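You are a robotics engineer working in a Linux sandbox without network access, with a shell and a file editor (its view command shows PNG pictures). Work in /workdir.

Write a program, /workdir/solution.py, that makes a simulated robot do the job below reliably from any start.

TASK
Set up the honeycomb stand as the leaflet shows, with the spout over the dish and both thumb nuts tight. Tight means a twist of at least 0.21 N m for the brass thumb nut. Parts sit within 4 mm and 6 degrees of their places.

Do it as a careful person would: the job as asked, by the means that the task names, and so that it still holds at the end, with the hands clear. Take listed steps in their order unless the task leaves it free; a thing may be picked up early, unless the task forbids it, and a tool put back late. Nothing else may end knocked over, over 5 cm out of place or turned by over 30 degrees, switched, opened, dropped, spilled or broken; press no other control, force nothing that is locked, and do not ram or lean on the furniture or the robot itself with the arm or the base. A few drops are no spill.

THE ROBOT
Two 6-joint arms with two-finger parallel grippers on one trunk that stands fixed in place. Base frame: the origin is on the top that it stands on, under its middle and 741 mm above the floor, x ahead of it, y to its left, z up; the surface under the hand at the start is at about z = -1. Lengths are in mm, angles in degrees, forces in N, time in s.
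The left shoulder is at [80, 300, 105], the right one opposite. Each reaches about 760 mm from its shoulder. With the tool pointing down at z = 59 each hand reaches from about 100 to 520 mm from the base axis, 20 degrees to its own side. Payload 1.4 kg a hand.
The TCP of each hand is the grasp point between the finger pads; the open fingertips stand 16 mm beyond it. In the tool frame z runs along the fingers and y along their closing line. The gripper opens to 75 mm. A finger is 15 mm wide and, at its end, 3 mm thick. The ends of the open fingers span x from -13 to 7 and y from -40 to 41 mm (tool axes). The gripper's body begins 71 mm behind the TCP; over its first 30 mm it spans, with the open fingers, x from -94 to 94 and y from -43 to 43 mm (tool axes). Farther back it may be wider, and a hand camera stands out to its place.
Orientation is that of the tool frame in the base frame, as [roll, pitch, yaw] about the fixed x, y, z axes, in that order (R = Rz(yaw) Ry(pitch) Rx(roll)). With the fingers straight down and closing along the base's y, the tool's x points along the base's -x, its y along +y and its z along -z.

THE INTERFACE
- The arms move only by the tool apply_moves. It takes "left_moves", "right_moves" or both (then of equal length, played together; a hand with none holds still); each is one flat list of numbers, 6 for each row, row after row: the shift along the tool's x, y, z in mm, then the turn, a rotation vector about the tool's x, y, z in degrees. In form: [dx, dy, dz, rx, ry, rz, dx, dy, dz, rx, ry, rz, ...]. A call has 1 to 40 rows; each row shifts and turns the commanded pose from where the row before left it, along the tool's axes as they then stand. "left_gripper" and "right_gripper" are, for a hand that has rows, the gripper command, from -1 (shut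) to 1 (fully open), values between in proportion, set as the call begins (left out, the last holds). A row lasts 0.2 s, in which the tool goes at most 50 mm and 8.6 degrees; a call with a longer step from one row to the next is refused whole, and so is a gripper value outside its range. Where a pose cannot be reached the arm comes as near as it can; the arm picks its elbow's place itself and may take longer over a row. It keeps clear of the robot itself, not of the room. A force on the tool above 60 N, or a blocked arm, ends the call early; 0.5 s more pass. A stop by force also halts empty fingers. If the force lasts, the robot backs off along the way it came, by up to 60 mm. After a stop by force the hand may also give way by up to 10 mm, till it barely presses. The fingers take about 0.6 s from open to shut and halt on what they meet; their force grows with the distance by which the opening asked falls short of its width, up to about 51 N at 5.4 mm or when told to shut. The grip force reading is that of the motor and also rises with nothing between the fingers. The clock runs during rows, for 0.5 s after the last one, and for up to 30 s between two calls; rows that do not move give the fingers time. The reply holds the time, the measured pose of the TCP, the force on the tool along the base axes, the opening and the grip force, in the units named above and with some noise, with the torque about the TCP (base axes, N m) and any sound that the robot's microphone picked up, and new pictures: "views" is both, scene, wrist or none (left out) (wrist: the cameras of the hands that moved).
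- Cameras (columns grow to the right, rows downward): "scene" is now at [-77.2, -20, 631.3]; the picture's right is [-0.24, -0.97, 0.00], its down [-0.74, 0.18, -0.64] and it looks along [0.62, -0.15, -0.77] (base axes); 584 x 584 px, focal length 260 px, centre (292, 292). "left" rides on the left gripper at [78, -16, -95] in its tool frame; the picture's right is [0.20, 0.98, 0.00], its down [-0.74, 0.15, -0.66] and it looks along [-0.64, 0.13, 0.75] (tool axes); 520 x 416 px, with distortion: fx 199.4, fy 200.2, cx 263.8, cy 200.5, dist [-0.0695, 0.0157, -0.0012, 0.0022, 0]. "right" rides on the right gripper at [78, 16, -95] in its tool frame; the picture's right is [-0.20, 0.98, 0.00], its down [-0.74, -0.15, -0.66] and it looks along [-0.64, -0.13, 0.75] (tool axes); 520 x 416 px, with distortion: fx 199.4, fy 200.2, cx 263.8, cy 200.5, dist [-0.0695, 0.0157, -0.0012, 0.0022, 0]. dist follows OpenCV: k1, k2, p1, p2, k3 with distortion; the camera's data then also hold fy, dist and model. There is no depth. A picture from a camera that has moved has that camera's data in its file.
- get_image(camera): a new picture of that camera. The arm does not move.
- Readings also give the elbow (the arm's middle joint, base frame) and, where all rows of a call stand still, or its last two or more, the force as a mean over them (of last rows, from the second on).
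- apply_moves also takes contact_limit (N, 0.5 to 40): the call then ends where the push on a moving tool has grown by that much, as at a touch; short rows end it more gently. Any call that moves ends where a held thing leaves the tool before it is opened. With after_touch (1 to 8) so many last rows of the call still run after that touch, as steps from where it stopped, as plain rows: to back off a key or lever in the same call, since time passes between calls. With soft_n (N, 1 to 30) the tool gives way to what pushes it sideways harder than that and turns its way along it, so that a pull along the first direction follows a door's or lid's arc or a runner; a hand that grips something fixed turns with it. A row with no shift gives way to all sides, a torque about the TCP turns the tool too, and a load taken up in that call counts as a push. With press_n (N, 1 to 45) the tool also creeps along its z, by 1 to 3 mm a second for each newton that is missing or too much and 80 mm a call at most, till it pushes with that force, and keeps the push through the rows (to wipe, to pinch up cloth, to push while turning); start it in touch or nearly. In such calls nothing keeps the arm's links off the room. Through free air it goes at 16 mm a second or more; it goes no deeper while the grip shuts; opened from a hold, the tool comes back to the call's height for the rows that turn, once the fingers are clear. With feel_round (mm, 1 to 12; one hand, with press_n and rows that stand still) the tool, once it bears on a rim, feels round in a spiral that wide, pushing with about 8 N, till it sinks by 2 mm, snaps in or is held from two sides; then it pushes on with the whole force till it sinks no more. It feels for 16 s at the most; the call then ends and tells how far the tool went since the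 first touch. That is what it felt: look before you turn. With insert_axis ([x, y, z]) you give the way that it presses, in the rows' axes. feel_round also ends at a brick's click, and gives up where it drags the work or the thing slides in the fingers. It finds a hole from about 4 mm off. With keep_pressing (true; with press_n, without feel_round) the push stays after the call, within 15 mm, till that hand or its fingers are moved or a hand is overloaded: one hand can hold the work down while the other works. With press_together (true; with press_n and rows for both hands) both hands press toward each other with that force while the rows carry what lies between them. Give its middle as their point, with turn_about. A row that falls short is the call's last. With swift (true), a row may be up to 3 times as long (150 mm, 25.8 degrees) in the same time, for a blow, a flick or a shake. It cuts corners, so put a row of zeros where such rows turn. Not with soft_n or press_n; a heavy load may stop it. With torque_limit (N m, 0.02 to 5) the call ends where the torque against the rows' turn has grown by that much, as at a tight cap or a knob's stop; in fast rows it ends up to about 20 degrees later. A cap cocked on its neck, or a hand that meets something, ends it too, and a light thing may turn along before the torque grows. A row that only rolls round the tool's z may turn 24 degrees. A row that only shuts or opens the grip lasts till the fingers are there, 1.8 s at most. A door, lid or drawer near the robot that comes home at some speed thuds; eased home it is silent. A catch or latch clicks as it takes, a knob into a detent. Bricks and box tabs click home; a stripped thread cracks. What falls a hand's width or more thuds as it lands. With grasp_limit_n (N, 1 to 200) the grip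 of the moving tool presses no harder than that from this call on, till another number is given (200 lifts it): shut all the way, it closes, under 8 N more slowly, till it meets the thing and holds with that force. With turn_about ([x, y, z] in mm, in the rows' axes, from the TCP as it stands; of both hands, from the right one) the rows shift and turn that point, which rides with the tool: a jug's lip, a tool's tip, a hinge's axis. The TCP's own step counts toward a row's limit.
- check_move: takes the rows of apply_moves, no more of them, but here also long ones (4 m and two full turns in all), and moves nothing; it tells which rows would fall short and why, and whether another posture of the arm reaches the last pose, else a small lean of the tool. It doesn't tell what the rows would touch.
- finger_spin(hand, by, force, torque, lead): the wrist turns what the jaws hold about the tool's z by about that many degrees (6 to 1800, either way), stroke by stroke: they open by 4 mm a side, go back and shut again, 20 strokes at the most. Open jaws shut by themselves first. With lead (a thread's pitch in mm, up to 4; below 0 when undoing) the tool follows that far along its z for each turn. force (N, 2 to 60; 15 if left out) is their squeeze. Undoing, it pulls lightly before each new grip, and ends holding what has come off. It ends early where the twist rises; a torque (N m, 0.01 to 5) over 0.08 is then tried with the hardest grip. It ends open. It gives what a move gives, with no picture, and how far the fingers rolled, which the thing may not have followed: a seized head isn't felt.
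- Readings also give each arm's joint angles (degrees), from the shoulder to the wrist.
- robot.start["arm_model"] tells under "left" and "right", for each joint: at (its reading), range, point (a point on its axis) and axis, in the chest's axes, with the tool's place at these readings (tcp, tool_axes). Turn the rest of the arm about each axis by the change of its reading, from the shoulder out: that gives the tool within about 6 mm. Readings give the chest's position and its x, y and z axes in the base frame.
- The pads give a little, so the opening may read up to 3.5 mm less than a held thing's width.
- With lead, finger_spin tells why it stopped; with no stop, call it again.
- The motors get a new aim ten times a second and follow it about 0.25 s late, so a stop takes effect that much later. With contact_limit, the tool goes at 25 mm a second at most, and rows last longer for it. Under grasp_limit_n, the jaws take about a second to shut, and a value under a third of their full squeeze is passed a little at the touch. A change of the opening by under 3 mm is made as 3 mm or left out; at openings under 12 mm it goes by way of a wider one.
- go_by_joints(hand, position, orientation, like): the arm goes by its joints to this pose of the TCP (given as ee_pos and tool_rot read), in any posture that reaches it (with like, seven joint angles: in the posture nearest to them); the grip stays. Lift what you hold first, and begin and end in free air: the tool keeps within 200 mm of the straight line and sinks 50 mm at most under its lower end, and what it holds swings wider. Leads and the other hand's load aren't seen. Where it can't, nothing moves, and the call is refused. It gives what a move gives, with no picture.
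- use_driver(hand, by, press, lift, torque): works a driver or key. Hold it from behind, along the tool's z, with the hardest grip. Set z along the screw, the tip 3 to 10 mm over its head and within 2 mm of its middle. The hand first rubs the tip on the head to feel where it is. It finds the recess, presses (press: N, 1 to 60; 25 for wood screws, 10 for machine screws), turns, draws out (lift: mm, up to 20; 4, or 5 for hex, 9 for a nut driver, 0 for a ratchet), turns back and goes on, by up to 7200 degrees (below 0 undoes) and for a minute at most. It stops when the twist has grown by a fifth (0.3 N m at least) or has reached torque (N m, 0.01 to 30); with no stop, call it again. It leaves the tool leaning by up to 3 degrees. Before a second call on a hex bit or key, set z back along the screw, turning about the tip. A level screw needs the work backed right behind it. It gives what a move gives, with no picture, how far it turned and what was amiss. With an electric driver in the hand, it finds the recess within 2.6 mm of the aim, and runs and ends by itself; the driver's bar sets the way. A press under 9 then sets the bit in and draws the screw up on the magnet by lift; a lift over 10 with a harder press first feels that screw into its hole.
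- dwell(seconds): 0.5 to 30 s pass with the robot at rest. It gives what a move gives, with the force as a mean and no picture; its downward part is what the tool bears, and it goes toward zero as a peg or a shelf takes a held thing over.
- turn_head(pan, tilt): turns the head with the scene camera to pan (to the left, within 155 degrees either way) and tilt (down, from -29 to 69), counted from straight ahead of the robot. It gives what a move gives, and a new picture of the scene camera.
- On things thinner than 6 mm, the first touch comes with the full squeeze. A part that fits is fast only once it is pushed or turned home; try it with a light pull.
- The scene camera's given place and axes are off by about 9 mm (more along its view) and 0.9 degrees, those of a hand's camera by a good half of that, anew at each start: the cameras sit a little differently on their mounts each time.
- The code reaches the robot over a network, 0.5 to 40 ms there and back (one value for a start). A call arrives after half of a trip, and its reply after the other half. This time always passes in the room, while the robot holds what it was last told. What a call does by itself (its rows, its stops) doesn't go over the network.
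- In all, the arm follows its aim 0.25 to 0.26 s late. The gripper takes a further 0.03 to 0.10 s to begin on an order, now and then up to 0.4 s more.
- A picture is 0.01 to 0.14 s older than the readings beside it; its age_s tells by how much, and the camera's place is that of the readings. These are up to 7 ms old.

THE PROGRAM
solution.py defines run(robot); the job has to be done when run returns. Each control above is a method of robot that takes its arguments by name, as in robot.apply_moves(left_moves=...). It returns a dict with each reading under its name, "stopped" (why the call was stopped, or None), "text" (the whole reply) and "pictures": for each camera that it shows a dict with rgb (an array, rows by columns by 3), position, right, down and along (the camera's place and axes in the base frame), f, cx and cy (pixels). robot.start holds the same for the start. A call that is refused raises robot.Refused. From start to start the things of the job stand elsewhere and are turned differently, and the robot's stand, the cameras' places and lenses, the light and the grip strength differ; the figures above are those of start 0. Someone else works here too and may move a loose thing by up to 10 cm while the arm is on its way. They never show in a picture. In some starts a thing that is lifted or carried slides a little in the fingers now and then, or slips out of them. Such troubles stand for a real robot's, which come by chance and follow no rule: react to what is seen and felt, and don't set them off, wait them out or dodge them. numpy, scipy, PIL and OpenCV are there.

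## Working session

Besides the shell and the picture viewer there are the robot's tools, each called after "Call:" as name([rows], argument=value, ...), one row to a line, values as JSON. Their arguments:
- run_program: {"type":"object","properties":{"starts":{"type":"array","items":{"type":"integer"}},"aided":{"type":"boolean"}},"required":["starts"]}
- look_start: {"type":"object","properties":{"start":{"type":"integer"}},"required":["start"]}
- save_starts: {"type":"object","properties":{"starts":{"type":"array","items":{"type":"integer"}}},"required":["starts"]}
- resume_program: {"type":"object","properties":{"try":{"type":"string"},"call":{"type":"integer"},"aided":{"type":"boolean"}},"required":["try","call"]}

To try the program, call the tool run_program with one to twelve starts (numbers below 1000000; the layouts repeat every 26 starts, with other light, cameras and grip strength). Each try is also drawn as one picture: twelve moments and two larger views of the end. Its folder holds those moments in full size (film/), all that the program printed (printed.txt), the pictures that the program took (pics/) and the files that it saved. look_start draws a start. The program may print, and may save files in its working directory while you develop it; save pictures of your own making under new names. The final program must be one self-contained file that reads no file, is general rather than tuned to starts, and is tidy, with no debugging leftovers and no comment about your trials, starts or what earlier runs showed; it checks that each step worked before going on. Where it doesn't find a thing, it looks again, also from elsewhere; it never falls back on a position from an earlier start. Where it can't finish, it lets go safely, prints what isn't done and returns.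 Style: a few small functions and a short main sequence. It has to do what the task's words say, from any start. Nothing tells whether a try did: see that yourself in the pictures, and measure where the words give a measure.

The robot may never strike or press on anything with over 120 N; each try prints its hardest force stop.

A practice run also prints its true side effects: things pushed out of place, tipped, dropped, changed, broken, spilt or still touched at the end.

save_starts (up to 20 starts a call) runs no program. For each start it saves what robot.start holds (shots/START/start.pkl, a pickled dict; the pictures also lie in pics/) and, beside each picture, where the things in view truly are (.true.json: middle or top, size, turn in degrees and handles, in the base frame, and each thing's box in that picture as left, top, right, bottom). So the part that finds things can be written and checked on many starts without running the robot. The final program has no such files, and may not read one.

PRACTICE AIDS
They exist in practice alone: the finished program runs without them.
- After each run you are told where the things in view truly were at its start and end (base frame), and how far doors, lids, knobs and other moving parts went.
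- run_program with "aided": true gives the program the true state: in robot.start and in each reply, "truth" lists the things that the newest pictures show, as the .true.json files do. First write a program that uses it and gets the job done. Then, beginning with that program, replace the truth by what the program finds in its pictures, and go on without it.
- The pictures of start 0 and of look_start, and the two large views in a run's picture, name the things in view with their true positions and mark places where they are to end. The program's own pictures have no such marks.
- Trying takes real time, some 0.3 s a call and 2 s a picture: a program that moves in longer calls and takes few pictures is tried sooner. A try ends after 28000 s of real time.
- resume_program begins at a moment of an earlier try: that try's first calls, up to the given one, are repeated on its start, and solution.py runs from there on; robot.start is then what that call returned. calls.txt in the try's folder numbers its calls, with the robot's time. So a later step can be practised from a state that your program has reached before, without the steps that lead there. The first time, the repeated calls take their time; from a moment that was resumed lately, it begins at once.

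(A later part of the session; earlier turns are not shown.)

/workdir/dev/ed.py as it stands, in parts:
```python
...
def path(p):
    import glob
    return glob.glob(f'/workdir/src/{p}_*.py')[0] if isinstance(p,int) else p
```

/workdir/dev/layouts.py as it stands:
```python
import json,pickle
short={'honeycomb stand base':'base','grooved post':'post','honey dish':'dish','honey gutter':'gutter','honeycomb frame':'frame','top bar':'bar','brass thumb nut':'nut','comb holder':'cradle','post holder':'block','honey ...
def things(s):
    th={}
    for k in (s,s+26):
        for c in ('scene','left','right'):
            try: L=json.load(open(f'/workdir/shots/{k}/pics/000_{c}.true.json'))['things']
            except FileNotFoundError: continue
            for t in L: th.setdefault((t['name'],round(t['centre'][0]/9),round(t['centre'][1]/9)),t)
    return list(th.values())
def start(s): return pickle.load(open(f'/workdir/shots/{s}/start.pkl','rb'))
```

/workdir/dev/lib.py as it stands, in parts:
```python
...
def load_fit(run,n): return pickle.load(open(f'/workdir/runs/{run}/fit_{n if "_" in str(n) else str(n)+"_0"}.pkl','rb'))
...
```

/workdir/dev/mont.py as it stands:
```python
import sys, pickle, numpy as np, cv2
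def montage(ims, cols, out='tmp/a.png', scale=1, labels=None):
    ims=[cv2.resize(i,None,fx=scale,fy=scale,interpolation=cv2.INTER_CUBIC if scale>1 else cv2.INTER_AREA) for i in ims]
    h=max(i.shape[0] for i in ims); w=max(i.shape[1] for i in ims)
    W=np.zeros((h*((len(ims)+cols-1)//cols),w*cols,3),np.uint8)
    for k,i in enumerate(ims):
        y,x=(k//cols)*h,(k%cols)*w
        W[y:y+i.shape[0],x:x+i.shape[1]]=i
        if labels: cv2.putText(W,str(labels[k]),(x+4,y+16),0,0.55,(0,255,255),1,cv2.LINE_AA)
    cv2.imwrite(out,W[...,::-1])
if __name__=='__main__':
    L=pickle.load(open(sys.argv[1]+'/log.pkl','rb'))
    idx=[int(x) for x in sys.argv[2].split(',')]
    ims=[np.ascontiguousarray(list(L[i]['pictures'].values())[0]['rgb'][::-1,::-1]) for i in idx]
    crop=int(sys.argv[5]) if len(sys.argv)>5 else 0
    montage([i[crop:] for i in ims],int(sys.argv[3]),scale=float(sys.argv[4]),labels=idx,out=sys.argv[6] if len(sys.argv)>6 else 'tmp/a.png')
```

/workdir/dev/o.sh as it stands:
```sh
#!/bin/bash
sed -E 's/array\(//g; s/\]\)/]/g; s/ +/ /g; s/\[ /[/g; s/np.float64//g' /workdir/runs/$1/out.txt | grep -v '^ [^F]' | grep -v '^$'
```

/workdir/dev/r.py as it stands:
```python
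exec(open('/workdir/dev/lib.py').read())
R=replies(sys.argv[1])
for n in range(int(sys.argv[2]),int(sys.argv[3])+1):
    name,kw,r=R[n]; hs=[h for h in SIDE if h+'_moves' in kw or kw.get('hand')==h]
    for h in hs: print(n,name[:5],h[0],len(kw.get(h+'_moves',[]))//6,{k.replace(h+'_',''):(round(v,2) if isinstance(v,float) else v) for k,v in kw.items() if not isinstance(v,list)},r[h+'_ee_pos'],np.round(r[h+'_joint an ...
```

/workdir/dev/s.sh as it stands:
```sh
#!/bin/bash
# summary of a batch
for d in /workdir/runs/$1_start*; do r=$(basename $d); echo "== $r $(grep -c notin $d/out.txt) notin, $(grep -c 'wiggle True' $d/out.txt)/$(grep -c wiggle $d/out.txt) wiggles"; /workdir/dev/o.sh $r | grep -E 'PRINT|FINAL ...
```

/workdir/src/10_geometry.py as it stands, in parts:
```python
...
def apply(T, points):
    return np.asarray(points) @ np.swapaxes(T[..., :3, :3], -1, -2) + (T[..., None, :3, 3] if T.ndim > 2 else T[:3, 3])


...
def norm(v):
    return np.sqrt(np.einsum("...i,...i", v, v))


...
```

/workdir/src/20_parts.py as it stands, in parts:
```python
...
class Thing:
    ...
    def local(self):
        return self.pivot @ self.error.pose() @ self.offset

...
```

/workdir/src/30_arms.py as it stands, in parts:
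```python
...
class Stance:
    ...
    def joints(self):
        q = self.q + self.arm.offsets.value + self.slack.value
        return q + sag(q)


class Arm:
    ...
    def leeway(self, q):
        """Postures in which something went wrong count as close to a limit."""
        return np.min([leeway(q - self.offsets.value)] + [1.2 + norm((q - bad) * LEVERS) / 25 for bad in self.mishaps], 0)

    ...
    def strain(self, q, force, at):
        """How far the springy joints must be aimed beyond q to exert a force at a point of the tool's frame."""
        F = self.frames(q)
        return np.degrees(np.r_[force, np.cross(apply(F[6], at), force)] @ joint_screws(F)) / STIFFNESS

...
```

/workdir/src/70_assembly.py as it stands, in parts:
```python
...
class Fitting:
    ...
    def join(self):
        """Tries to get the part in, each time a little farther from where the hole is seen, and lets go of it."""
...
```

Call:
run_program(starts=[1,3,4,6,8,9,10,13,16,22], aided=true)

```text
start 1: the program ran to its end; ended at 1569 s after 599 calls; force stops 0; side effects: none; picture: runs/024_start1/film.png
truly, at the start (base frame, mm): honeycomb stand base middle [355.0, -239.0, 12.0], turned -85.0 degrees; grooved post middle [121.0, 6.0, 100.0], turned -154.0 degrees; grooved post middle [190.0, -175.0, 100.0], turned -99.0 degrees; honey dish middle [261.0, -511.0, 13.0], turned -178.0 degrees; honey gutter middle [506.0, -560.0, 6.0], turned -84.0 degrees; honeycomb frame middle [414.0, 82.0, 51.0], turned -74.0 degrees; top bar middle [387.0, -534.0, 1.0], turned -74.0 degrees; brass thumb nut middle [482.0, -178.0, 3.0], turned 24.0 degrees; brass thumb nut middle [189.0, -621.0, 3.0], turned 109.0 degrees; comb holder middle [414.0, 82.0, 6.0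], turned -74.0 degrees; honeycomb stand leaflet middle [648.0, -292.0, 128.0], turned -83.0 degrees; post holder middle [282.0, 34.0, 9.0], turned -84.0 degrees
truly, at the end (base frame, mm): honeycomb stand base middle [355.0, -239.0, 12.0], turned -85.0 degrees; grooved post middle [374.0, -127.0, 109.0], turned -85.0 degrees; grooved post middle [393.0, -346.0, 109.0], turned 94.0 degrees; honey dish middle [314.0, -242.0, 41.0], turned -130.0 degrees; honey gutter middle [363.0, -238.0, 81.0], turned -85.0 degrees; honeycomb frame middle [383.0, -236.0, 142.0], turned -85.0 degrees; top bar middle [384.0, -235.0, 200.0], turned 95.0 degrees; brass thumb nut middle [373.0, -123.0, 214.0], turned 100.0 degrees; brass thumb nut middle [393.0, -350.0, 214.0], turned -131.0 degrees

start 3: the program ran to its end; ended at 274 s after 67 calls; force stops 0; side effects: hc dish is still touched; picture: runs/024_start3/film.png
truly, at the start (base frame, mm): honeycomb stand base middle [307.0, -211.0, 13.0], turned -100.0 degrees; grooved post middle [151.0, 37.0, 100.0], turned 2.0 degrees; grooved post middle [119.0, -25.0, 100.0], turned 2.0 degrees; honey dish middle [222.0, -515.0, 13.0], turned 128.0 degrees; honey gutter middle [440.0, -524.0, 7.0], turned -104.0 degrees; honeycomb frame middle [412.0, 122.0, 52.0], turned -101.0 degrees; top bar middle [317.0, -606.0, 2.0], turned -96.0 degrees; brass thumb nut middle [166.0, -93.0, 4.0], turned 161.0 degrees; brass thumb nut middle [300.0, -419.0, 4.0], turned 140.0 degrees; comb holder middle [412.0, 122.0, 7.0], turned -101.0 degrees; post holder middle [291.0, 96.0, 10.0], turned -90.0 degrees; honeycomb stand leaflet middle [628.0, -156.0, 128.0], turned -89.0 degrees
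truly, at the end (base frame, mm): honeycomb stand base middle [307.0, -211.0, 13.0], turned -100.0 degrees; grooved post middle [151.0, 37.0, 100.0], turned 2.0 degrees; grooved post middle [119.0, -25.0, 100.0], turned 2.0 degrees; honey dish middle [211.0, -656.0, 322.0], turned -163.0 degrees; honey gutter middle [440.0, -524.0, 7.0], turned -104.0 degrees; honeycomb frame middle [412.0, 122.0, 52.0], turned -101.0 degrees; top bar middle [317.0, -606.0, 2.0], turned -96.0 degrees; brass thumb nut middle [166.0, -93.0, 4.0], turned 161.0 degrees; brass thumb nut middle [300.0, -419.0, 4.0], turned 140.0 degrees

start 4: the program ran to its end; ended at 2235 s after 790 calls; force stops 0; side effects: none; picture: runs/024_start4/film.png
truly, at the start (base frame, mm): honeycomb stand base middle [310.0, 244.0, 12.0], turned 169.0 degrees; grooved post middle [142.0, 604.0, 100.0], turned -105.0 degrees; grooved post middle [105.0, 482.0, 100.0], turned -16.0 degrees; honey dish middle [39.0, 106.0, 13.0], turned -122.0 degrees; honey gutter middle [508.0, -142.0, 6.0], turned 71.0 degrees; honeycomb frame middle [435.0, 516.0, 51.0], turned -83.0 degrees; top bar middle [246.0, -117.0, 1.0], turned 50.0 degrees; brass thumb nut middle [200.0, 65.0, 3.0], turned -47.0 degrees; brass thumb nut middle [338.0, 51.0, 3.0], turned -172.0 degrees; honeycomb stand leaflet middle [605.0, 253.0, 128.0], turned -95.0 degrees; comb holder middle [435.0, 516.0, 6.0], turned -83.0 degrees; post holder middle [282.0, 512.0, 9.0], turned -93.0 degrees
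truly, at the end (base frame, mm): honeycomb stand base middle [309.0, 244.0, 12.0], turned 169.0 degrees; grooved post middle [412.0, 194.0, 109.0], turned 169.0 degrees; grooved post middle [196.0, 238.0, 109.0], turned -11.0 degrees; honey dish middle [318.0, 285.0, 40.0], turned -37.0 degrees; honey gutter middle [291.0, 214.0, 33.0], turned -177.0 degrees; honeycomb frame middle [133.0, 32.0, 45.0], turned 123.0 degrees; top bar middle [246.0, -117.0, 1.0], turned 50.0 degrees; brass thumb nut middle [200.0, 65.0, 3.0], turned -47.0 degrees; brass thumb nut middle [338.0, 51.0, 3.0], turned -172.0 degrees; post holder middle [282.0, 512.0, 9.0], turned -93.0 degrees; comb holder middle [433.0, 515.0, 6.0], turned -83.0 degrees

start 6: the program ran to its end; ended at 1124 s after 391 calls; force stops 0; side effects: none; picture: runs/024_start6/film.png
truly, at the start (base frame, mm): honeycomb stand base middle [367.0, 262.0, 8.0], turned -97.0 degrees; grooved post middle [369.0, 529.0, 95.0], turned 44.0 degrees; grooved post middle [281.0, 662.0, 95.0], turned -79.0 degrees; honey dish middle [207.0, -104.0, 8.0], turned -93.0 degrees; honey gutter middle [500.0, -158.0, 2.0], turned 103.0 degrees; honeycomb frame middle [498.0, 550.0, 47.0], turned -91.0 degrees; top bar middle [199.0, 47.0, -3.0], turned -180.0 degrees; brass thumb nut middle [233.0, 239.0, -1.0], turned -115.0 degrees; brass thumb nut middle [360.0, -231.0, -1.0], turned 132.0 degrees; honeycomb stand leaflet middle [642.0, 196.0, 123.0], turned -91.0 degrees; comb holder middle [498.0, 550.0, 2.0], turned -91.0 degrees; post holder middle [254.0, 571.0, 5.0], turned -91.0 degrees
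truly, at the end (base frame, mm): honeycomb stand base middle [367.0, 261.0, 8.0], turned -97.0 degrees; grooved post middle [387.0, 141.0, 107.0], turned 83.0 degrees; grooved post middle [416.0, 371.0, 106.0], turned -97.0 degrees; honey dish middle [326.0, 266.0, 35.0], turned 175.0 degrees; honey gutter middle [380.0, 264.0, 62.0], turned -97.0 degrees; honeycomb frame middle [388.0, -48.0, 3.0], turned 34.0 degrees; top bar middle [199.0, 47.0, -3.0], turned -180.0 degrees; brass thumb nut middle [233.0, 239.0, -1.0], turned -115.0 degrees; brass thumb nut middle [360.0, -231.0, -1.0], turned 132.0 degrees; post holder middle [254.0, 571.0, 5.0], turned -91.0 degrees; comb holder middle [494.0, 549.0, 2.0], turned -91.0 degrees

start 8: the program ran to its end; ended at 1825 s after 676 calls; force stops 0; side effects: none; picture: runs/024_start8/film.png
truly, at the start (base frame, mm): honeycomb stand base middle [294.0, 35.0, 8.0], turned 10.0 degrees; grooved post middle [193.0, 445.0, 95.0], turned 124.0 degrees; grooved post middle [468.0, 310.0, 95.0], turned -170.0 degrees; honey dish middle [212.0, -231.0, 8.0], turned 88.0 degrees; honey gutter middle [425.0, -267.0, 2.0], turned -95.0 degrees; honeycomb frame middle [355.0, 269.0, 47.0], turned -75.0 degrees; top bar middle [317.0, -207.0, -3.0], turned -81.0 degrees; brass thumb nut middle [170.0, -144.0, -1.0], turned -77.0 degrees; brass thumb nut middle [527.0, -344.0, -1.0], turned 111.0 degrees; comb holder middle [355.0, 269.0, 2.0], turned -75.0 degrees; post holder middle [224.0, 317.0, 5.0], turned -85.0 degrees; honeycomb stand leaflet middle [584.0, 38.0, 124.0], turned -86.0 degrees
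truly, at the end (base frame, mm): honeycomb stand base middle [293.0, 35.0, 8.0], turned 10.0 degrees; grooved post middle [180.0, 44.0, 104.0], turned 9.0 degrees; grooved post middle [397.0, 83.0, 104.0], turned -170.0 degrees; honey dish middle [300.0, -6.0, 35.0], turned 61.0 degrees; honey gutter middle [292.0, 43.0, 77.0], turned 10.0 degrees; top bar middle [289.0, 63.0, 196.0], turned -169.0 degrees; brass thumb nut middle [400.0, 84.0, 210.0], turned -98.0 degrees; brass thumb nut middle [176.0, 43.0, 210.0], turned 97.0 degrees

start 9: the program ran to its end; ended at 1818 s after 677 calls; force stops 0; side effects: none; picture: runs/024_start9/film.png
truly, at the start (base frame, mm): honeycomb stand base middle [368.0, 36.0, 17.0], turned -97.0 degrees; grooved post middle [182.0, 78.0, 104.0], turned 56.0 degrees; grooved post middle [408.0, 451.0, 104.0], turned -83.0 degrees; honey dish middle [142.0, -21.0, 17.0], turned 176.0 degrees; honey gutter middle [462.0, -250.0, 11.0], turned 86.0 degrees; honeycomb frame middle [513.0, 302.0, 56.0], turned -96.0 degrees; top bar middle [185.0, -251.0, 6.0], turned 98.0 degrees; brass thumb nut middle [377.0, -198.0, 8.0], turned 130.0 degrees; brass thumb nut middle [232.0, 134.0, 8.0], turned -122.0 degrees; post holder middle [353.0, 330.0, 14.0], turned 83.0 degrees; comb holder middle [513.0, 302.0, 11.0], turned -96.0 degrees; honeycomb stand leaflet middle [659.0, 1.0, 132.0], turned -97.0 degrees
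truly, at the end (base frame, mm): honeycomb stand base middle [368.0, 36.0, 17.0], turned -97.0 degrees; grooved post middle [384.0, -76.0, 113.0], turned 83.0 degrees; grooved post middle [410.0, 141.0, 113.0], turned -98.0 degrees; honey dish middle [326.0, 40.0, 44.0], turned -155.0 degrees; honey gutter middle [376.0, 35.0, 85.0], turned -97.0 degrees; honeycomb frame middle [397.0, 32.0, 147.0], turned -97.0 degrees; top bar middle [396.0, 32.0, 205.0], turned -96.0 degrees; brass thumb nut middle [383.0, -80.0, 219.0], turned 41.0 degrees; brass thumb nut middle [410.0, 145.0, 219.0], turned -57.0 degrees

start 10: the program ran to its end; ended at 2174 s after 784 calls; force stops 0; side effects: none; picture: runs/024_start10/film.png
truly, at the start (base frame, mm): honeycomb stand base middle [257.0, 110.0, 12.0], turned 5.0 degrees; grooved post middle [273.0, 520.0, 99.0], turned -52.0 degrees; grooved post middle [448.0, 180.0, 99.0], turned 23.0 degrees; honey dish middle [220.0, -210.0, 12.0], turned -170.0 degrees; honey gutter middle [557.0, -210.0, 6.0], turned -152.0 degrees; honeycomb frame middle [435.0, 373.0, 51.0], turned -75.0 degrees; top bar middle [372.0, -229.0, 1.0], turned -87.0 degrees; brass thumb nut middle [372.0, -49.0, 3.0], turned -8.0 degrees; brass thumb nut middle [238.0, -49.0, 3.0], turned 161.0 degrees; comb holder middle [435.0, 373.0, 6.0], turned -75.0 degrees; post holder middle [266.0, 395.0, 35.0], turned -85.0 degrees; honeycomb stand leaflet middle [641.0, 115.0, 127.0], turned -83.0 degrees
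truly, at the end (base frame, mm): honeycomb stand base middle [257.0, 110.0, 12.0], turned 5.0 degrees; grooved post middle [145.0, 130.0, 108.0], turned 4.0 degrees; grooved post middle [364.0, 148.0, 108.0], turned -176.0 degrees; honey dish middle [261.0, 70.0, 39.0], turned -171.0 degrees; honey gutter middle [257.0, 118.0, 80.0], turned 5.0 degrees; honeycomb frame middle [255.0, 140.0, 141.0], turned 5.0 degrees; top bar middle [256.0, 139.0, 199.0], turned -175.0 degrees; brass thumb nut middle [368.0, 148.0, 213.0], turned -24.0 degrees; brass thumb nut middle [141.0, 129.0, 213.0], turned 141.0 degrees; post holder middle [266.0, 395.0, 35.0], turned -85.0 degrees

start 13: the program ran to its end; ended at 2445 s after 896 calls; force stops 0; side effects: none; picture: runs/024_start13/film.png
truly, at the start (base frame, mm): honeycomb stand base middle [270.0, 117.0, 15.0], turned 92.0 degrees; grooved post middle [182.0, 337.0, 103.0], turned -15.0 degrees; grooved post middle [364.0, 342.0, 103.0], turned -149.0 degrees; honey dish middle [299.0, -268.0, 15.0], turned 28.0 degrees; honey gutter middle [526.0, -202.0, 9.0], turned -168.0 degrees; honeycomb frame middle [448.0, 435.0, 54.0], turned -79.0 degrees; top bar middle [374.0, -215.0, 4.0], turned -88.0 degrees; brass thumb nut middle [421.0, -391.0, 6.0], turned -4.0 degrees; brass thumb nut middle [226.0, -83.0, 6.0], turned 175.0 degrees; post holder middle [278.0, 384.0, 12.0], turned -86.0 degrees; comb holder middle [448.0, 435.0, 9.0], turned -79.0 degrees
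truly, at the end (base frame, mm): honeycomb stand base middle [275.0, 173.0, 15.0], turned 89.0 degrees; grooved post middle [245.0, 291.0, 113.0], turned -91.0 degrees; grooved post middle [238.0, 58.0, 113.0], turned 89.0 degrees; honey dish middle [317.0, 171.0, 42.0], turned 4.0 degrees; honey gutter middle [259.0, 170.0, 68.0], turned 91.0 degrees; honeycomb frame middle [241.0, 176.0, 127.0], turned 87.0 degrees; top bar middle [399.0, 191.0, 36.0], turned -29.0 degrees; brass thumb nut middle [421.0, -391.0, 6.0], turned -4.0 degrees; brass thumb nut middle [226.0, -83.0, 6.0], turned 175.0 degrees; post holder middle [278.0, 399.0, 12.0], turned -91.0 degrees; comb holder middle [448.0, 435.0, 9.0], turned -78.0 degrees

start 16: the program ran to its end; ended at 1950 s after 710 calls; force stops 0; side effects: none; picture: runs/024_start16/film.png
truly, at the start (base frame, mm): honeycomb stand base middle [395.0, 205.0, 17.0], turned -78.0 degrees; grooved post middle [558.0, 480.0, 104.0], turned -162.0 degrees; grooved post middle [234.0, 187.0, 104.0], turned 89.0 degrees; honey dish middle [273.0, -111.0, 17.0], turned 87.0 degrees; honey gutter middle [485.0, -233.0, 11.0], turned -112.0 degrees; honeycomb frame middle [459.0, 510.0, 56.0], turned -90.0 degrees; top bar middle [357.0, -119.0, 6.0], turned -96.0 degrees; brass thumb nut middle [131.0, 52.0, 8.0], turned -69.0 degrees; brass thumb nut middle [244.0, -11.0, 8.0], turned -55.0 degrees; post holder middle [307.0, 495.0, 14.0], turned -92.0 degrees; comb holder middle [459.0, 510.0, 11.0], turned -90.0 degrees; honeycomb stand leaflet middle [632.0, 189.0, 132.0], turned -93.0 degrees
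truly, at the end (base frame, mm): honeycomb stand base middle [395.0, 205.0, 17.0], turned -78.0 degrees; grooved post middle [401.0, 319.0, 113.0], turned -79.0 degrees; grooved post middle [446.0, 104.0, 113.0], turned 101.0 degrees; honey dish middle [355.0, 196.0, 44.0], turned 91.0 degrees; honey gutter middle [403.0, 207.0, 85.0], turned -78.0 degrees; honeycomb frame middle [424.0, 211.0, 146.0], turned 102.0 degrees; top bar middle [423.0, 211.0, 204.0], turned -78.0 degrees; brass thumb nut middle [400.0, 322.0, 218.0], turned 42.0 degrees; brass thumb nut middle [447.0, 100.0, 218.0], turned -130.0 degrees; post holder middle [307.0, 495.0, 14.0], turned -92.0 degrees; comb holder middle [467.0, 510.0, 11.0], turned -90.0 degrees

start 22: the program ran to its end; ended at 1968 s after 759 calls; force stops 0; side effects: none; picture: runs/024_start22/film.png
truly, at the start (base frame, mm): honeycomb stand base middle [388.0, 107.0, 11.0], turned -102.0 degrees; grooved post middle [425.0, 591.0, 99.0], turned 129.0 degrees; grooved post middle [536.0, 212.0, 99.0], turned 63.0 degrees; honey dish middle [258.0, -275.0, 11.0], turned -114.0 degrees; honey gutter middle [458.0, -225.0, 5.0], turned -124.0 degrees; honeycomb frame middle [533.0, 428.0, 50.0], turned -96.0 degrees; top bar middle [152.0, 83.0, 0.0], turned -86.0 degrees; brass thumb nut middle [520.0, 22.0, 2.0], turned -169.0 degrees; brass thumb nut middle [223.0, -101.0, 2.0], turned 51.0 degrees; post holder middle [358.0, 442.0, 8.0], turned 85.0 degrees; comb holder middle [533.0, 428.0, 5.0], turned -96.0 degrees; honeycomb stand leaflet middle [675.0, 124.0, 127.0], turned -95.0 degrees
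truly, at the end (base frame, mm): honeycomb stand base middle [388.0, 107.0, 11.0], turned -102.0 degrees; grooved post middle [439.0, 209.0, 108.0], turned -102.0 degrees; grooved post middle [395.0, -6.0, 108.0], turned 78.0 degrees; honey dish middle [348.0, 116.0, 38.0], turned -149.0 degrees; honey gutter middle [397.0, 105.0, 80.0], turned -101.0 degrees; honeycomb frame middle [417.0, 102.0, 141.0], turned 79.0 degrees; top bar middle [417.0, 102.0, 199.0], turned -101.0 degrees; brass thumb nut middle [439.0, 213.0, 213.0], turned -91.0 degrees; brass thumb nut middle [394.0, -10.0, 213.0], turned 93.0 degrees; post holder middle [358.0, 442.0, 8.0], turned 85.0 degrees
```

```bash
cd /workdir; dev/s.sh 024 150 | grep -v FINAL; grep -h ' top ' runs/024_*/out.txt | grep -v bar | sed -E 's/^\[[^]]*\] +top//' | paste - - | tr '\n' ';'
```

```text
== 024_start1 1 notin, 3/3 wiggles
== 024_start10 0 notin, 2/2 wiggles
[100 325s] PRINT post: stopped in row 13 (right hand): the held thing left the tool
[153 476s] found post 0.77 [464.3 -23.6 11] up0
[224 724s] PRINT post: no free path
[597 1695s] PRINT thumb nut: the thumb nut is not where it was
[649 1843s] found thumb nut 1.33 [293.7 -26 8] up1
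== 024_start13 10 notin, 55/64 wiggles
[89 280s] PRINT post: no way to grasp it and bring it there
[199 606s] TEXT left hand out of reach,  (row 27: the arm would meet the robot's body; short by 5 mm and 0 degrees)
[200 607s] PRINT gutter: out of reach
[352 992s] PRINT comb frame: out of reach
[469 1293s] PRINT comb frame: the base is not where it was
[544 1503s] found base 0.59 [277.2 171.9 16.9] up1
[639 1722s] PRINT comb frame: it does not sit right
[693 1882s] found comb frame 0.81 [137.4 221.5 50] up1
[695 1898s] TEXT right hand out of reach,  (row 1: joint 4 at its end (1 is at the shoulder); short by 6 mm and 0 degrees)
[696 1899s] PRINT comb frame: out of reach
[708 1936s] PRINT comb frame: no free path
[832 2224s] TEXT heard: thud
[839 2253s] PRINT top bar: it does not sit right
[893 2413s] found top bar 0.36 [678 791.9 6] up1
[893 2413s] PRINT top bar: no way to grasp it and bring it there
[895 2433s] PRINT top bar: no way to grasp it and bring it there
[895 2433s] PRINT top bar: no way to grasp it and bring it there
[895 2433s] PRINT top bar: no way to grasp it and bring it there
[895 2433s] PRINT top bar: no way to grasp it and bring it there
[895 2433s] PRINT top bar: no way to grasp it and bring it there
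[895 2433s] PRINT Not done (too many mishaps): top bar, thumb nut, thumb nut
== 024_start16 0 notin, 2/3 wiggles
[155 486s] PRINT post: no free path
[253 771s] PRINT comb frame: stopped in row 5 (left hand): the held thing left the tool
[305 916s] found comb frame 0.37 [487.7 516.1 56] up1
== 024_start22 4 notin, 2/6 wiggles
[150 463s] PRINT post: no free path
[285 829s] PRINT gutter: it does not sit right
== 024_start3 0 notin, 0/0 wiggles
[65 213s] PRINT dish: no way to grasp it and bring it there
[66 243s] PRINT dish: no way to grasp it and bring it there
[66 243s] PRINT dish: no way to grasp it and bring it there
[66 243s] PRINT dish: no way to grasp it and bring it there
[66 243s] PRINT dish: no way to grasp it and bring it there
[66 243s] PRINT dish: no way to grasp it and bring it there
[66 243s] PRINT dish: no way to grasp it and bring it there
[66 243s] PRINT Not done (too many mishaps): dish, post, post, gutter, comb frame, top bar, thumb nut, thumb nut
== 024_start4 4 notin, 29/33 wiggles
[328 914s] PRINT comb frame: the base is not where it was
[393 1100s] found base 0.46 [309.5 247.8 16.6] up1
[442 1232s] PRINT comb frame: the comb frame is not where it was
[484 1334s] PRINT comb frame: stopped in row 7 (left hand): the held thing left the tool
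[537 1486s] found comb frame 0.86 [189 -19.8 50.2] up1
[558 1567s] PRINT comb frame: the base is not where it was
[655 1832s] found base 0.47 [309.5 247.8 16.7] up1
[699 1953s] PRINT comb frame: it does not sit right
[705 1979s] PRINT comb frame: the comb frame is not where it was
[757 2127s] found comb frame 0.79 [310.9 218.8 125.9] up1
[777 2195s] PRINT comb frame: the base is not where it was
[789 2233s] PRINT Not done (too many mishaps): comb frame, top bar, thumb nut, thumb nut
== 024_start6 2 notin, 12/13 wiggles
[324 913s] PRINT comb frame: out of reach
[386 1094s] found comb frame 0.93 [390.7 -51.3 12.1] up-0
[386 1094s] PRINT comb frame: no way to grasp it and bring it there
[388 1113s] TEXT right hand out of reach,  (row 1: joint 4 at its end (1 is at the shoulder); short by 6 mm and 0 degrees)
[390 1119s] PRINT comb frame: no way to grasp it and bring it there
[390 1119s] PRINT comb frame: no way to grasp it and bring it there
[390 1119s] PRINT comb frame: no way to grasp it and bring it there
[390 1119s] PRINT comb frame: no way to grasp it and bring it there
[390 1119s] PRINT comb frame: no way to grasp it and bring it there
[390 1119s] PRINT Not done (too many mishaps): comb frame, top bar, thumb nut, thumb nut
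== 024_start8 4 notin, 1/4 wiggles
[122 390s] PRINT post: the post is not where it was
[176 548s] found post 0.88 [195.4 443.9 104.5] up1
[288 851s] PRINT comb frame: out of reach
== 024_start9 4 notin, 2/7 wiggles
[263 751s] PRINT gutter: it does not sit right
 2 [0.9 62.0]	 2 [0.2 57.0]; 2 [0.9 68.0]	 2 [0.3 65.0]; 2 [1.0 61.0]	 2 [0.2 50.0]; 2 [0.1 54.0]	 2 [0.6 44.0]; 2 [1.0 39.0]	 2 [0.3 38.0]; 2 [1.0 61.0]	 2 [0.4 54.0]; 1 [0.6 18.0]	 1 [0.1 15.0]; 1 [0.8 24.0]	 1 [0.3 21.0]; 2 [0.8 67.0]	 2 [0.2 63.0]; 2 [1.0 58.0]	 2 [0.0 52.0]; 2 [1.0 48.0]	 2 [0.5 46.0]; 2 [0.9 79.0]	 2 [0.3 63.0]; 2 [1.1 57.0]	 2 [0.2 49.0]; 2 [1.0 49.0]	 2 [0.1 40.0]; 2 [0.7 55.0]	 2 [0.1 55.0]; 2 [1.0 54.0]	 2 [0.2 52.0]; 2 [1.1 55.0]	 2 [0.1 42.0]; 2 [0.9 51.0]	 2 [0.2 49.0]; 2 [1.0 54.0]	 2 [0.3 62.0]; 2 [0.9 42.0]	 2 [0.1 36.0]; 2 [1.0 81.0]	 2 [0.1 63.0]; 2 [1.0 59.0]	 2 [0.3 56.0];
```

```bash
cd /workdir && cat > dev/w.sh <<'E'
#!/bin/bash
/workdir/dev/o.sh $1 | awk -F'[[ ]' "\$2>=$2 && \$2<=$3" | sed -E 's/ [0-9]+s [0-9]+r//; s/\.0\]/]/g; s/comb frame/frame/' | cut -c1-${4:-120}
E
chmod +x dev/w.sh; dev/w.sh 024_start6 205 340
```

```text
[208] conf gutter 1 [1.1] [-1.4 3.9 -0] 1.0
[214] conf gutter 1 [1.1] [-0.9 -0.3 5] 0.8
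[214] took left 2.3 [35.3 -28.9 24]
[224] conf base 4 [0.7] [1.6 0.3 0] 0.2
[224] conf gutter 4 [1] [1.2 -0.9 -1.5] 0.6
[227] settled [-0.6 -0.4 141.3] [0.1 7.1 227]y-1t0
[240] IN [-0.0 1.1 0.1] [1.0 8.2 86]y-1t1 
[244] insp 2 0.9 [1.7 1.0 -1.3 2.1 -0.6 -0.3] [0.0 8.1 85]y-1t1
[244] checkpoint frame
[249] conf frame 1 [0.8] [-6.6 -3.3 0] 0.1
[255] conf frame 1 [0.9] [-1.8 0.1 3] 1.5
[255] took left 23.9 [-3.9 -1.2 94.4]
[260] conf frame 2 [1.3] [1.8 0.2 -2.5] 0.4
[268] conf frame 1 [1.1] [8.5 0.4 1.7] 3.5
[268] took right 23.9 [55.5 1.9 105.9]
[271] conf frame 1 [1] [7.1 -0.1 2] 0.8
[278] conf frame 1 [1.4] [2.9 12.5 -0] 2.8
[278] put down
[281] conf frame 1 [1.5] [3.6 0.5 0] 1.4
[287] conf frame 1 [0.9] [4.1 0.4 0.1] 1.7
[287] took right 23.9 [59.7 -1.1 96.6]
[295] conf base 4 [0.9] [0.7 -1.0 0] 0.2
[295] conf frame 4 [1] [-2.3 -0.3 0.5] 1.2
[301] settled [12.8 -4.6 102.3] [11.5 29.6 245]y179t4
[304] wiggle True [10.6 -2.3 101.2] [12.6 28.7 245]y178t4
[306] wiggle True [11.5 -2.8 97.9] [17.6 29.4 238]y178t8
[308] wiggle True [7.5 -2.6 94] [19.7 28.6 230]y179t14
[310] wiggle True [6.5 -1.5 90.3] [23.5 30.1 223]y178t20
[312] wiggle True [6.1 -1.1 86.3] [29.6 29.8 216]y179t26
[314] wiggle True [4.5 0.2 83.1] [34.5 30.4 210]y179t31
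[316] wiggle True [1.7 -1.3 79.8] [37.6 29.8 205]y179t37
[318] wiggle True [1.6 -0.8 78.5] [43.6 30.5 203]y179t41
[320] wiggle True [2.2 2.0 77.4] [48.3 33.1 201]y178t45
[322] wiggle True [-0.4 4.7 76.7] [52.0 35.6 199]y178t49
[322] notin [-0.4 4.7 76.7] [52.0 35.6 199]y178t49 
[324] conf base 2 [0.8] [4.5 10.1 0] 0.3
[324] conf frame 2 [0.7] [-0.3 -1.1 0.6] 3.0
[324] PRINT frame: out of reach
[327] conf frame 1 [0.8] [2.6 -0.2 2.1] 1.8
[334] conf frame 1 [0.4] [0.0 0.0 0] 0.0
```

View /workdir/runs/024_start6/film.png

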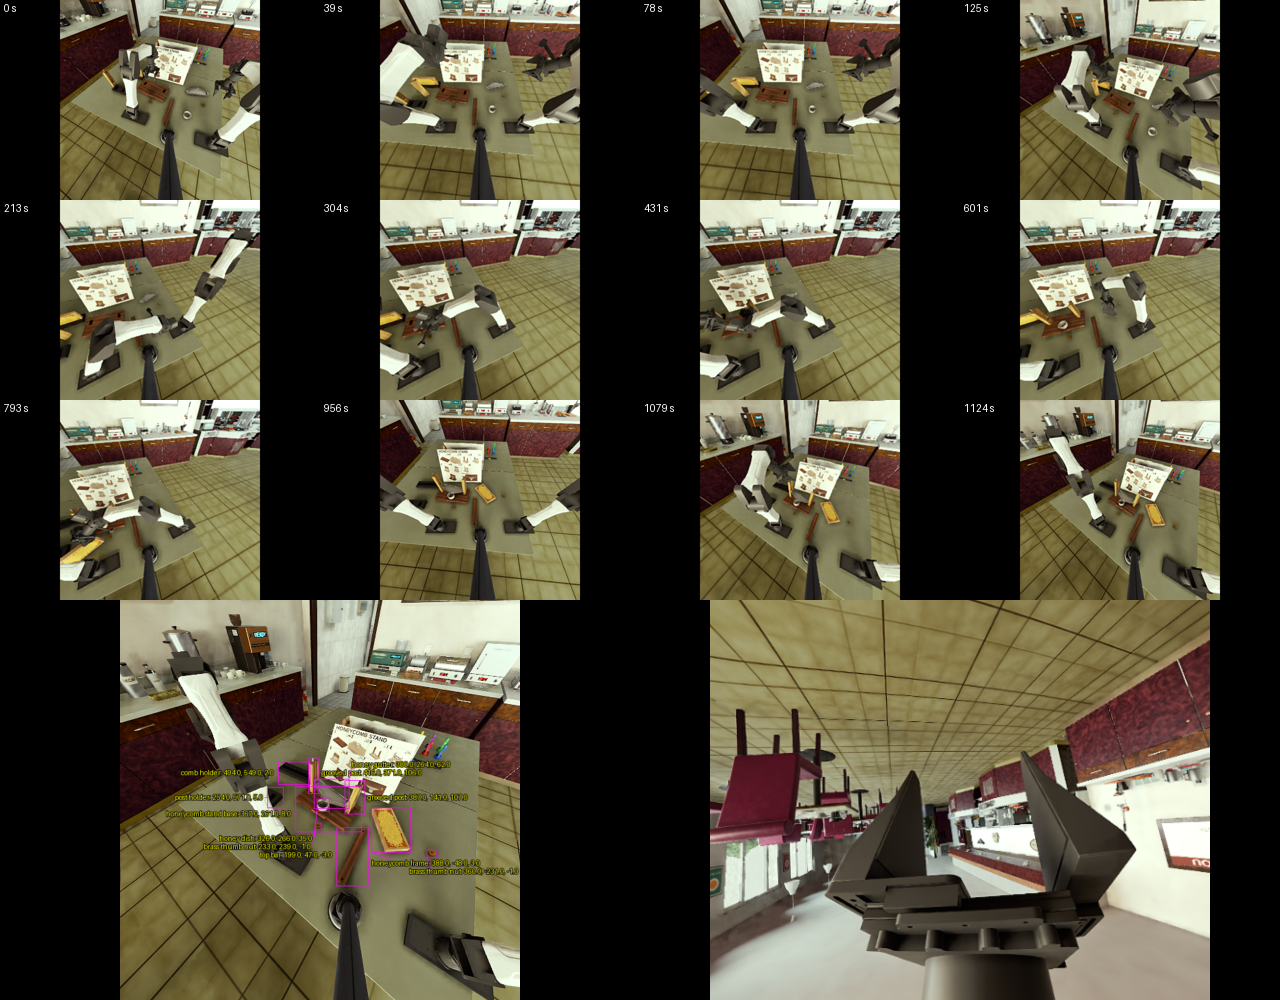

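```bash
cd /workdir && python3 dev/r.py 024_start6 285 304 | cut -c1-150; cat > tmp/x.py <<'E'
exec(open('dev/lib.py').read())
for run,ns in (('024_start6',['255_0','260_0','268_0','287_0','295_1','324_1']),):
  for n in ns:
    room,views,things,tr,res=load_fit(run,n); t=things[0]; a=t.on
    print(n,a.hand,'goal',a.goal,'miss',a.goal-a.stance.joints(),'trim',a.trim,'strain',a.strain(a.goal,3*Z,apply(t.local(),t.shape.centre)),'lee',a.leeway(a.goal).round(1))
E
python3 tmp/x.py
```

```text
285 apply r 1 {'grasp_limit_n': 200, 'gripper': -1.0} [196.9, 345.6, 96.0] [71, 50, 0, 66, -4, 57, -13] F [-0.8, -1.5, 1.1] w 23.9 55.7  
286 apply r 7 {} [197.3, 341.7, 106.0] [71, 50, 0, 62, 4, 58, -13] F [-1.8, -6.0, -5.0] w 23.9 55.3  
287 apply r 1 {'views': 'wrist'} [197.2, 341.7, 106.5] [71, 50, 0, 62, 4, 58, -13] F [-0.4, -0.6, -5.6] w 23.9 56.0  
288 apply r 25 {} [380.2, 201.1, 283.8] [50, 40, 0, 37, 40, 58, -13] F [-0.7, 2.6, -6.9] w 23.9 56.1  
289 apply r 1 {'views': 'wrist'} [380.2, 201.1, 283.8] [50, 40, 0, 37, 40, 58, -13] F [-0.6, 1.9, -8.2] w 23.9 55.8  
290 apply l 22 {} [290.9, 279.7, 295.7] [-6, -23, 0, 88, 77, 68, -30] F [0.6, 0.0, -0.3] w 38.0 0.0  
291 apply l 1 {'views': 'wrist'} [290.9, 279.8, 295.7] [-6, -23, 0, 88, 77, 68, -30] F [-0.2, 0.5, 0.2] w 38.0 0.0  
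292 apply l 23 {} [336.1, 388.9, 298.9] [-16, -52, 0, 137, 21, 79, -112] F [0.2, 0.3, -1.8] w 38.0 0.1  
293 apply l 1 {'views': 'wrist'} [335.8, 388.5, 299.3] [-16, -52, 0, 137, 21, 79, -112] F [-0.1, 0.4, -0.5] w 38.0 0.1  
294 apply l 13 {} [454.1, 476.3, 322.3] [-44, -5, 0, 118, -15, 15, -108] F [-0.2, -0.2, -0.6] w 38.0 0.0  
295 apply l 1 {'views': 'wrist'} [454.1, 476.3, 322.3] [-44, -5, 0, 118, -15, 15, -108] F [-0.9, -0.4, -0.8] w 38.0 0.1  
296 apply r 5 {} [383.9, 199.3, 287.5] [49, 40, 0, 35, 41, 57, -13] F [3.8, 7.7, -3.5] w 23.9 56.6  
297 apply r 2 {} [385.0, 198.7, 286.8] [49, 40, 0, 35, 41, 56, -13] F [-2.9, 2.1, -7.9] w 23.9 56.1  
298 apply r 1 {} [385.2, 198.6, 287.4] [49, 40, 0, 36, 41, 56, -13] F [0.1, 4.8, -5.1] w 23.9 55.5  
299 apply r 1 {} [385.1, 198.6, 288.8] [49, 41, 0, 34, 42, 57, -13] F [-4.3, 0.5, -7.9] w 23.9 56.0  
300 apply r 2 {} [385.0, 198.0, 290.4] [49, 40, 0, 36, 41, 57, -13] F [-3.9, 0.5, -8.2] w 23.9 56.2  
301 apply r 1 {} [396.1, 190.9, 293.5] [48, 40, 0, 35, 41, 58, -13] F [1.3, 3.8, -1.9] w 23.9 55.7  
302 apply r 4 {} [395.2, 190.1, 293.2] [48, 37, 0, 41, 37, 58, -13] F [0.5, 2.4, -1.1] w 23.9 56.1  
303 apply r 5 {} [394.6, 190.5, 293.0] [48, 34, 0, 48, 31, 58, -13] F [1.5, 3.9, -0.7] w 23.9 56.3  
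304 apply r 9 {} [393.9, 190.8, 290.5] [48, 35, 0, 46, 32, 58, -13] F [-2.2, 0.0, -2.9] w 23.9 56.1  
255_0 left goal [ 19.29  39.75 -29.31  57.73  46.84 -59.92] miss [-0.09 -0.46 -0.61 -0.91  0.99  0.01] trim [ 0.13 -1.1   0.87 -0.51  0.09  0.22] strain [-0.01 -1.03 -0.68 -1.1   1.54  0.  ] lee 28.9
260_0 left goal [-46.44 -13.98   9.11  33.22 -33.56  46.02] miss [-0.88 -1.21 -0.82 -4.31 -0.75 -0.11] trim [0. 0. 0. 0. 0. 0.] strain [ 0.01 -0.82 -0.97 -3.66 -0.45  0.63] lee 33.0
268_0 right goal [ 37.12 -29.92  20.4   40.23  30.6  -40.33] miss [-0.47 -0.98 -1.66 -6.53  1.24 -0.23] trim [ 1.1  -0.46  1.1  -1.01 -0.52 -0.22] strain [-0.01 -0.71 -1.   -4.04  0.65 -0.47] lee 20.1
287_0 right goal [ 70.57  49.53 -28.35   2.14  32.18 -11.49] miss [-0.25 -1.56 -0.54 -0.94  0.32 -0.38] trim [ 0.48  0.83 -0.9   0.35 -0.27  0.62] strain [-0.03 -1.47 -1.04 -4.    0.72  0.02] lee 41.9
295_1 right goal [ 48.72  38.97 -52.89  35.95  30.67 -10.95] miss [-1.23 -1.91 -0.09 -4.33 -0.61 -0.06] trim [0. 0. 0. 0. 0. 0.] strain [-0.02 -1.35 -1.   -4.15  0.64 -0.  ] lee 17.4
324_1 right goal [ 48.53  43.67 -62.31  42.15  31.2  -11.73] miss [ 1.38 -0.87  1.17 -3.63  0.98  1.11] trim [-0.96 -1.1   0.34 -1.1  -1.1  -1.1 ] strain [-0.02 -1.35 -0.97 -4.09  0.69 -0.02] lee 8.0
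```

```bash
cd /workdir && dev/w.sh 024_start4 255 330 100; echo; dev/w.sh 024_start13 265 355 100
```

```text
[256] wiggle True [-6.4 -0.4 58.6] [9.0 27.2 211]y-1t21
[258] wiggle True [-9.3 -1.3 48.7] [10.0 27.4 203]y0t25
[260] wiggle True [-10.5 -0.5 37.7] [10.9 27.6 194]y0t30
[262] wiggle True [-11.1 -0.4 32.7] [11.9 27.8 190]y0t32
[265] wiggle False [-18.8 0.2 17.4] [5.6 28.6 175]y0t30
[265] notin [-18.8 0.2 17.4] [5.6 28.6 175]y0t30 
[267] conf base 2 [0.7] [-1.8 -2.3 -0] 0.4
[267] conf frame 2 [0.7] [6.0 -0.7 -19.8] 34.3
[273] settled [6.7 -2.4 109.7] [11.9 27.8 253]y-1t2
[278] wiggle True [3.1 -0.0 78.9] [10.7 28.6 226]y-1t1
[280] wiggle True [4.3 0.5 78.3] [10.6 29.6 223]y-1t0
[282] wiggle True [5.4 0.3 76.8] [10.6 29.6 221]y-1t1
[284] wiggle True [7.1 -0.9 80.2] [11.7 28.8 224]y-1t2
[286] wiggle True [6.9 -0.9 87.4] [11.7 28.8 228]y-1t2
[288] wiggle True [8.7 0.3 90.8] [12.5 29.9 231]y-1t1
[290] wiggle True [10.6 0.5 88] [12.1 31.9 227]y-1t2
[292] wiggle True [14.7 -0.2 87.9] [13.1 32.1 227]y-2t4
[292] notin [14.7 -0.2 87.9] [13.1 32.1 227]y-2t4 
[294] conf base 2 [0.7] [1.3 -1.5 0] 0.1
[294] conf frame 2 [0.6] [6.0 1.0 -2.3] 7.1
[300] settled [9.5 -5.2 112.6] [5.7 33.7 257]y0t1
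[303] wiggle True [6.3 -4.0 105.1] [3.7 33.3 251]y0t2
[305] wiggle True [7.7 -4.8 98.3] [6.8 32.9 244]y0t4
[307] wiggle True [8.2 -3.9 90.8] [10.0 32.5 238]y0t7
[309] wiggle True [7.0 -3.5 85.3] [10.8 33.7 233]y0t10
[311] wiggle True [9.7 -5.7 85.3] [12.1 31.9 232]y0t11
[313] wiggle True [10.1 -5.1 89.5] [13.1 32.1 237]y0t11
[315] wiggle True [9.8 -5.0 92.8] [11.9 32.9 240]y0t11
[317] wiggle True [7.4 -4.3 61.2] [3.9 32.3 206]y1t2
[320] wiggle False [-3.8 1.5 93.9] [-3.3 38.1 241]y0t6
[320] notin [-3.8 1.5 93.9] [-3.3 38.1 241]y0t6 
[328] conf base 4 [0.5] [0.0 0.0 0] 0.0
[328] PRINT frame: the base is not where it was

[266] conf frame 1 [1] [0.9 0.3 0] 0.5
[272] conf frame 1 [0.9] [-0.7 0.1 3.2] 1.1
[272] took left 23.8 [-1.4 0.1 96.5]
[275] conf frame 1 [1.1] [5.7 -1.1 -6.2] 1.6
[282] conf frame 1 [1.5] [-3.2 -0.2 0] 0.3
[282] put down
[286] conf frame 1 [1.2] [-5.6 -10.9 -0] 0.4
[292] conf frame 1 [0.9] [-2.7 0.7 1.7] 1.0
[292] took right 23.8 [22.4 0.7 93.4]
[301] conf base 4 [0.9] [-1.6 2.9 0] 0.4
[301] conf frame 4 [1] [-0.3 0.3 -0.1] 0.2
[307] settled [-8.3 4.9 110.4] [-6.9 32.3 256]y0t2
[313] wiggle True [2.6 5.9 72.8] [-8.7 36.3 218]y1t18
[315] wiggle True [4.1 6.3 71.4] [-9.8 35.4 216]y1t20
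[317] wiggle True [7.1 4.1 61.4] [-10.8 33.4 206]y1t23
[319] wiggle True [5.9 4.5 59.5] [-10.8 33.4 204]y2t24
[321] wiggle True [4.9 3.9 59.2] [-10.8 33.4 204]y2t24
[323] wiggle True [4.0 5.5 60.7] [-10.8 33.4 205]y2t24
[325] wiggle True [2.7 4.4 62.7] [-10.9 32.4 207]y1t23
[327] wiggle True [3.0 5.2 64.5] [-10.8 33.4 208]y2t23
[327] notin [3.0 5.2 64.5] [-10.8 33.4 208]y2t23 
[329] conf base 2 [1.1] [-0.2 -0.5 0] 0.5
[329] conf frame 2 [0.6] [7.0 -0.3 47.9] 2.4
[335] settled [-8.9 6.4 103.2] [-53.0 30.9 286]y2t26
[342] wiggle True [-6.8 3.2 58.9] [-54.0 30.9 242]y0t24
[344] wiggle True [-1.9 1.8 54.2] [-51.0 29.8 237]y1t27
[346] wiggle True [-1.2 1.7 53.7] [-50.0 30.8 236]y1t26
[348] wiggle True [-9.7 9.2 55.6] [-56.8 34.0 239]y1t28
[350] wiggle True [-13.8 10.1 57.1] [-59.8 35.1 241]y1t29
[352] wiggle True [-13.4 12.2 62.5] [-59.7 38.1 246]y2t29
[352] notin [-13.4 12.2 62.5] [-59.7 38.1 246]y2t29 
[352] PRINT frame: out of reach
```

```bash
cd /workdir && cat > tmp/x.py <<'E'
exec(open('dev/lib.py').read())
import re
for run in sorted(os.listdir('runs')):
  if run[:3] in('023','024'):
    W={}
    for l in open(f'runs/{run}/out.txt'):
        m=re.match(r'\[(\d+) .* conf (\D+) [34] ',l)
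        if m and m[2]!='base' and os.path.exists(f'runs/{run}/fit_{m[1]}_1.pkl'):
            room,views,things,tr,res=load_fit(run,m[1]+'_1'); t=things[0]; a=t.on
            s=a.strain(a.goal,Z,apply(t.local(),t.shape.centre)); d=a.aim-a.read; w=s@d/(s@s)
            W.setdefault(t.shape.name[-4:],f'{w:.1f}({norm(d-w*s):.1f})')
    print(run,' '.join(k+' '+v for k,v in W.items()))
E
python3 tmp/x.py
```

```text
023_start0 dish 1.0(0.8) post 1.4(0.5) tter 1.6(1.2) rame 5.0(0.9)  bar -0.4(0.9)  nut 0.5(0.4)
023_start12 dish 0.6(0.7) post 1.7(0.7) tter 1.6(0.8) rame 3.9(0.8)  bar 0.8(0.9)  nut 1.3(0.6)
023_start15 dish 0.7(0.9) post 1.2(0.4) tter 3.5(0.4) rame 4.2(1.8)  bar 0.0(0.8)  nut -0.0(1.0)
023_start17 dish 0.4(0.8) post 1.2(0.8) tter 2.6(0.7) rame 5.2(0.5)  bar 1.1(0.4)  nut 0.1(0.5)
023_start22 dish 1.4(1.3) post 2.6(1.3) tter 3.1(0.6) rame 6.7(9.1)  bar 1.9(5.1)  nut 0.6(0.8)
023_start4 
023_start7 dish -0.1(0.6) post 1.5(1.5) tter 1.3(0.9) rame 4.6(0.8)  bar 0.8(0.8)  nut 0.6(0.4)
023_start8 dish 1.0(0.8) post 0.9(0.6)
024_start1 dish 0.0(0.6) post 1.4(0.6) tter 1.9(0.8) rame 3.5(1.4)  bar 0.4(1.0)  nut 0.6(0.6)
024_start10 dish 1.0(0.9) post 1.4(1.2) tter 1.6(0.6) rame 4.1(0.4)  bar 0.6(0.9)  nut 0.8(1.1)
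024_start13 dish 0.2(1.5) post 0.6(1.7) tter 1.7(0.7) rame 6.0(0.6)
024_start16 dish 1.1(0.8) post 1.2(0.8) tter 2.3(0.6) rame 4.4(1.7)  bar 0.7(1.1)  nut 0.5(0.7)
024_start22 dish 0.4(0.5) post 1.9(0.9) tter 2.5(0.5) rame 4.6(3.0)  bar 1.2(2.5)  nut 0.4(0.4)
024_start3 
024_start4 dish 0.6(0.7) post 1.4(1.0) tter 1.7(0.6) rame 5.1(0.7)
024_start6 dish 1.1(1.1) post 1.4(0.9) tter 1.7(0.5) rame 5.8(2.1)
024_start8 dish 0.8(1.2) post 0.2(0.9) tter 2.0(0.7) rame 5.3(0.9)  bar 0.9(1.1)  nut 0.6(0.1)
024_start9 dish 0.7(0.5) post 1.3(0.6) tter 0.9(0.7) rame 4.0(1.7)  bar 0.2(0.6)  nut 0.8(0.9)
```

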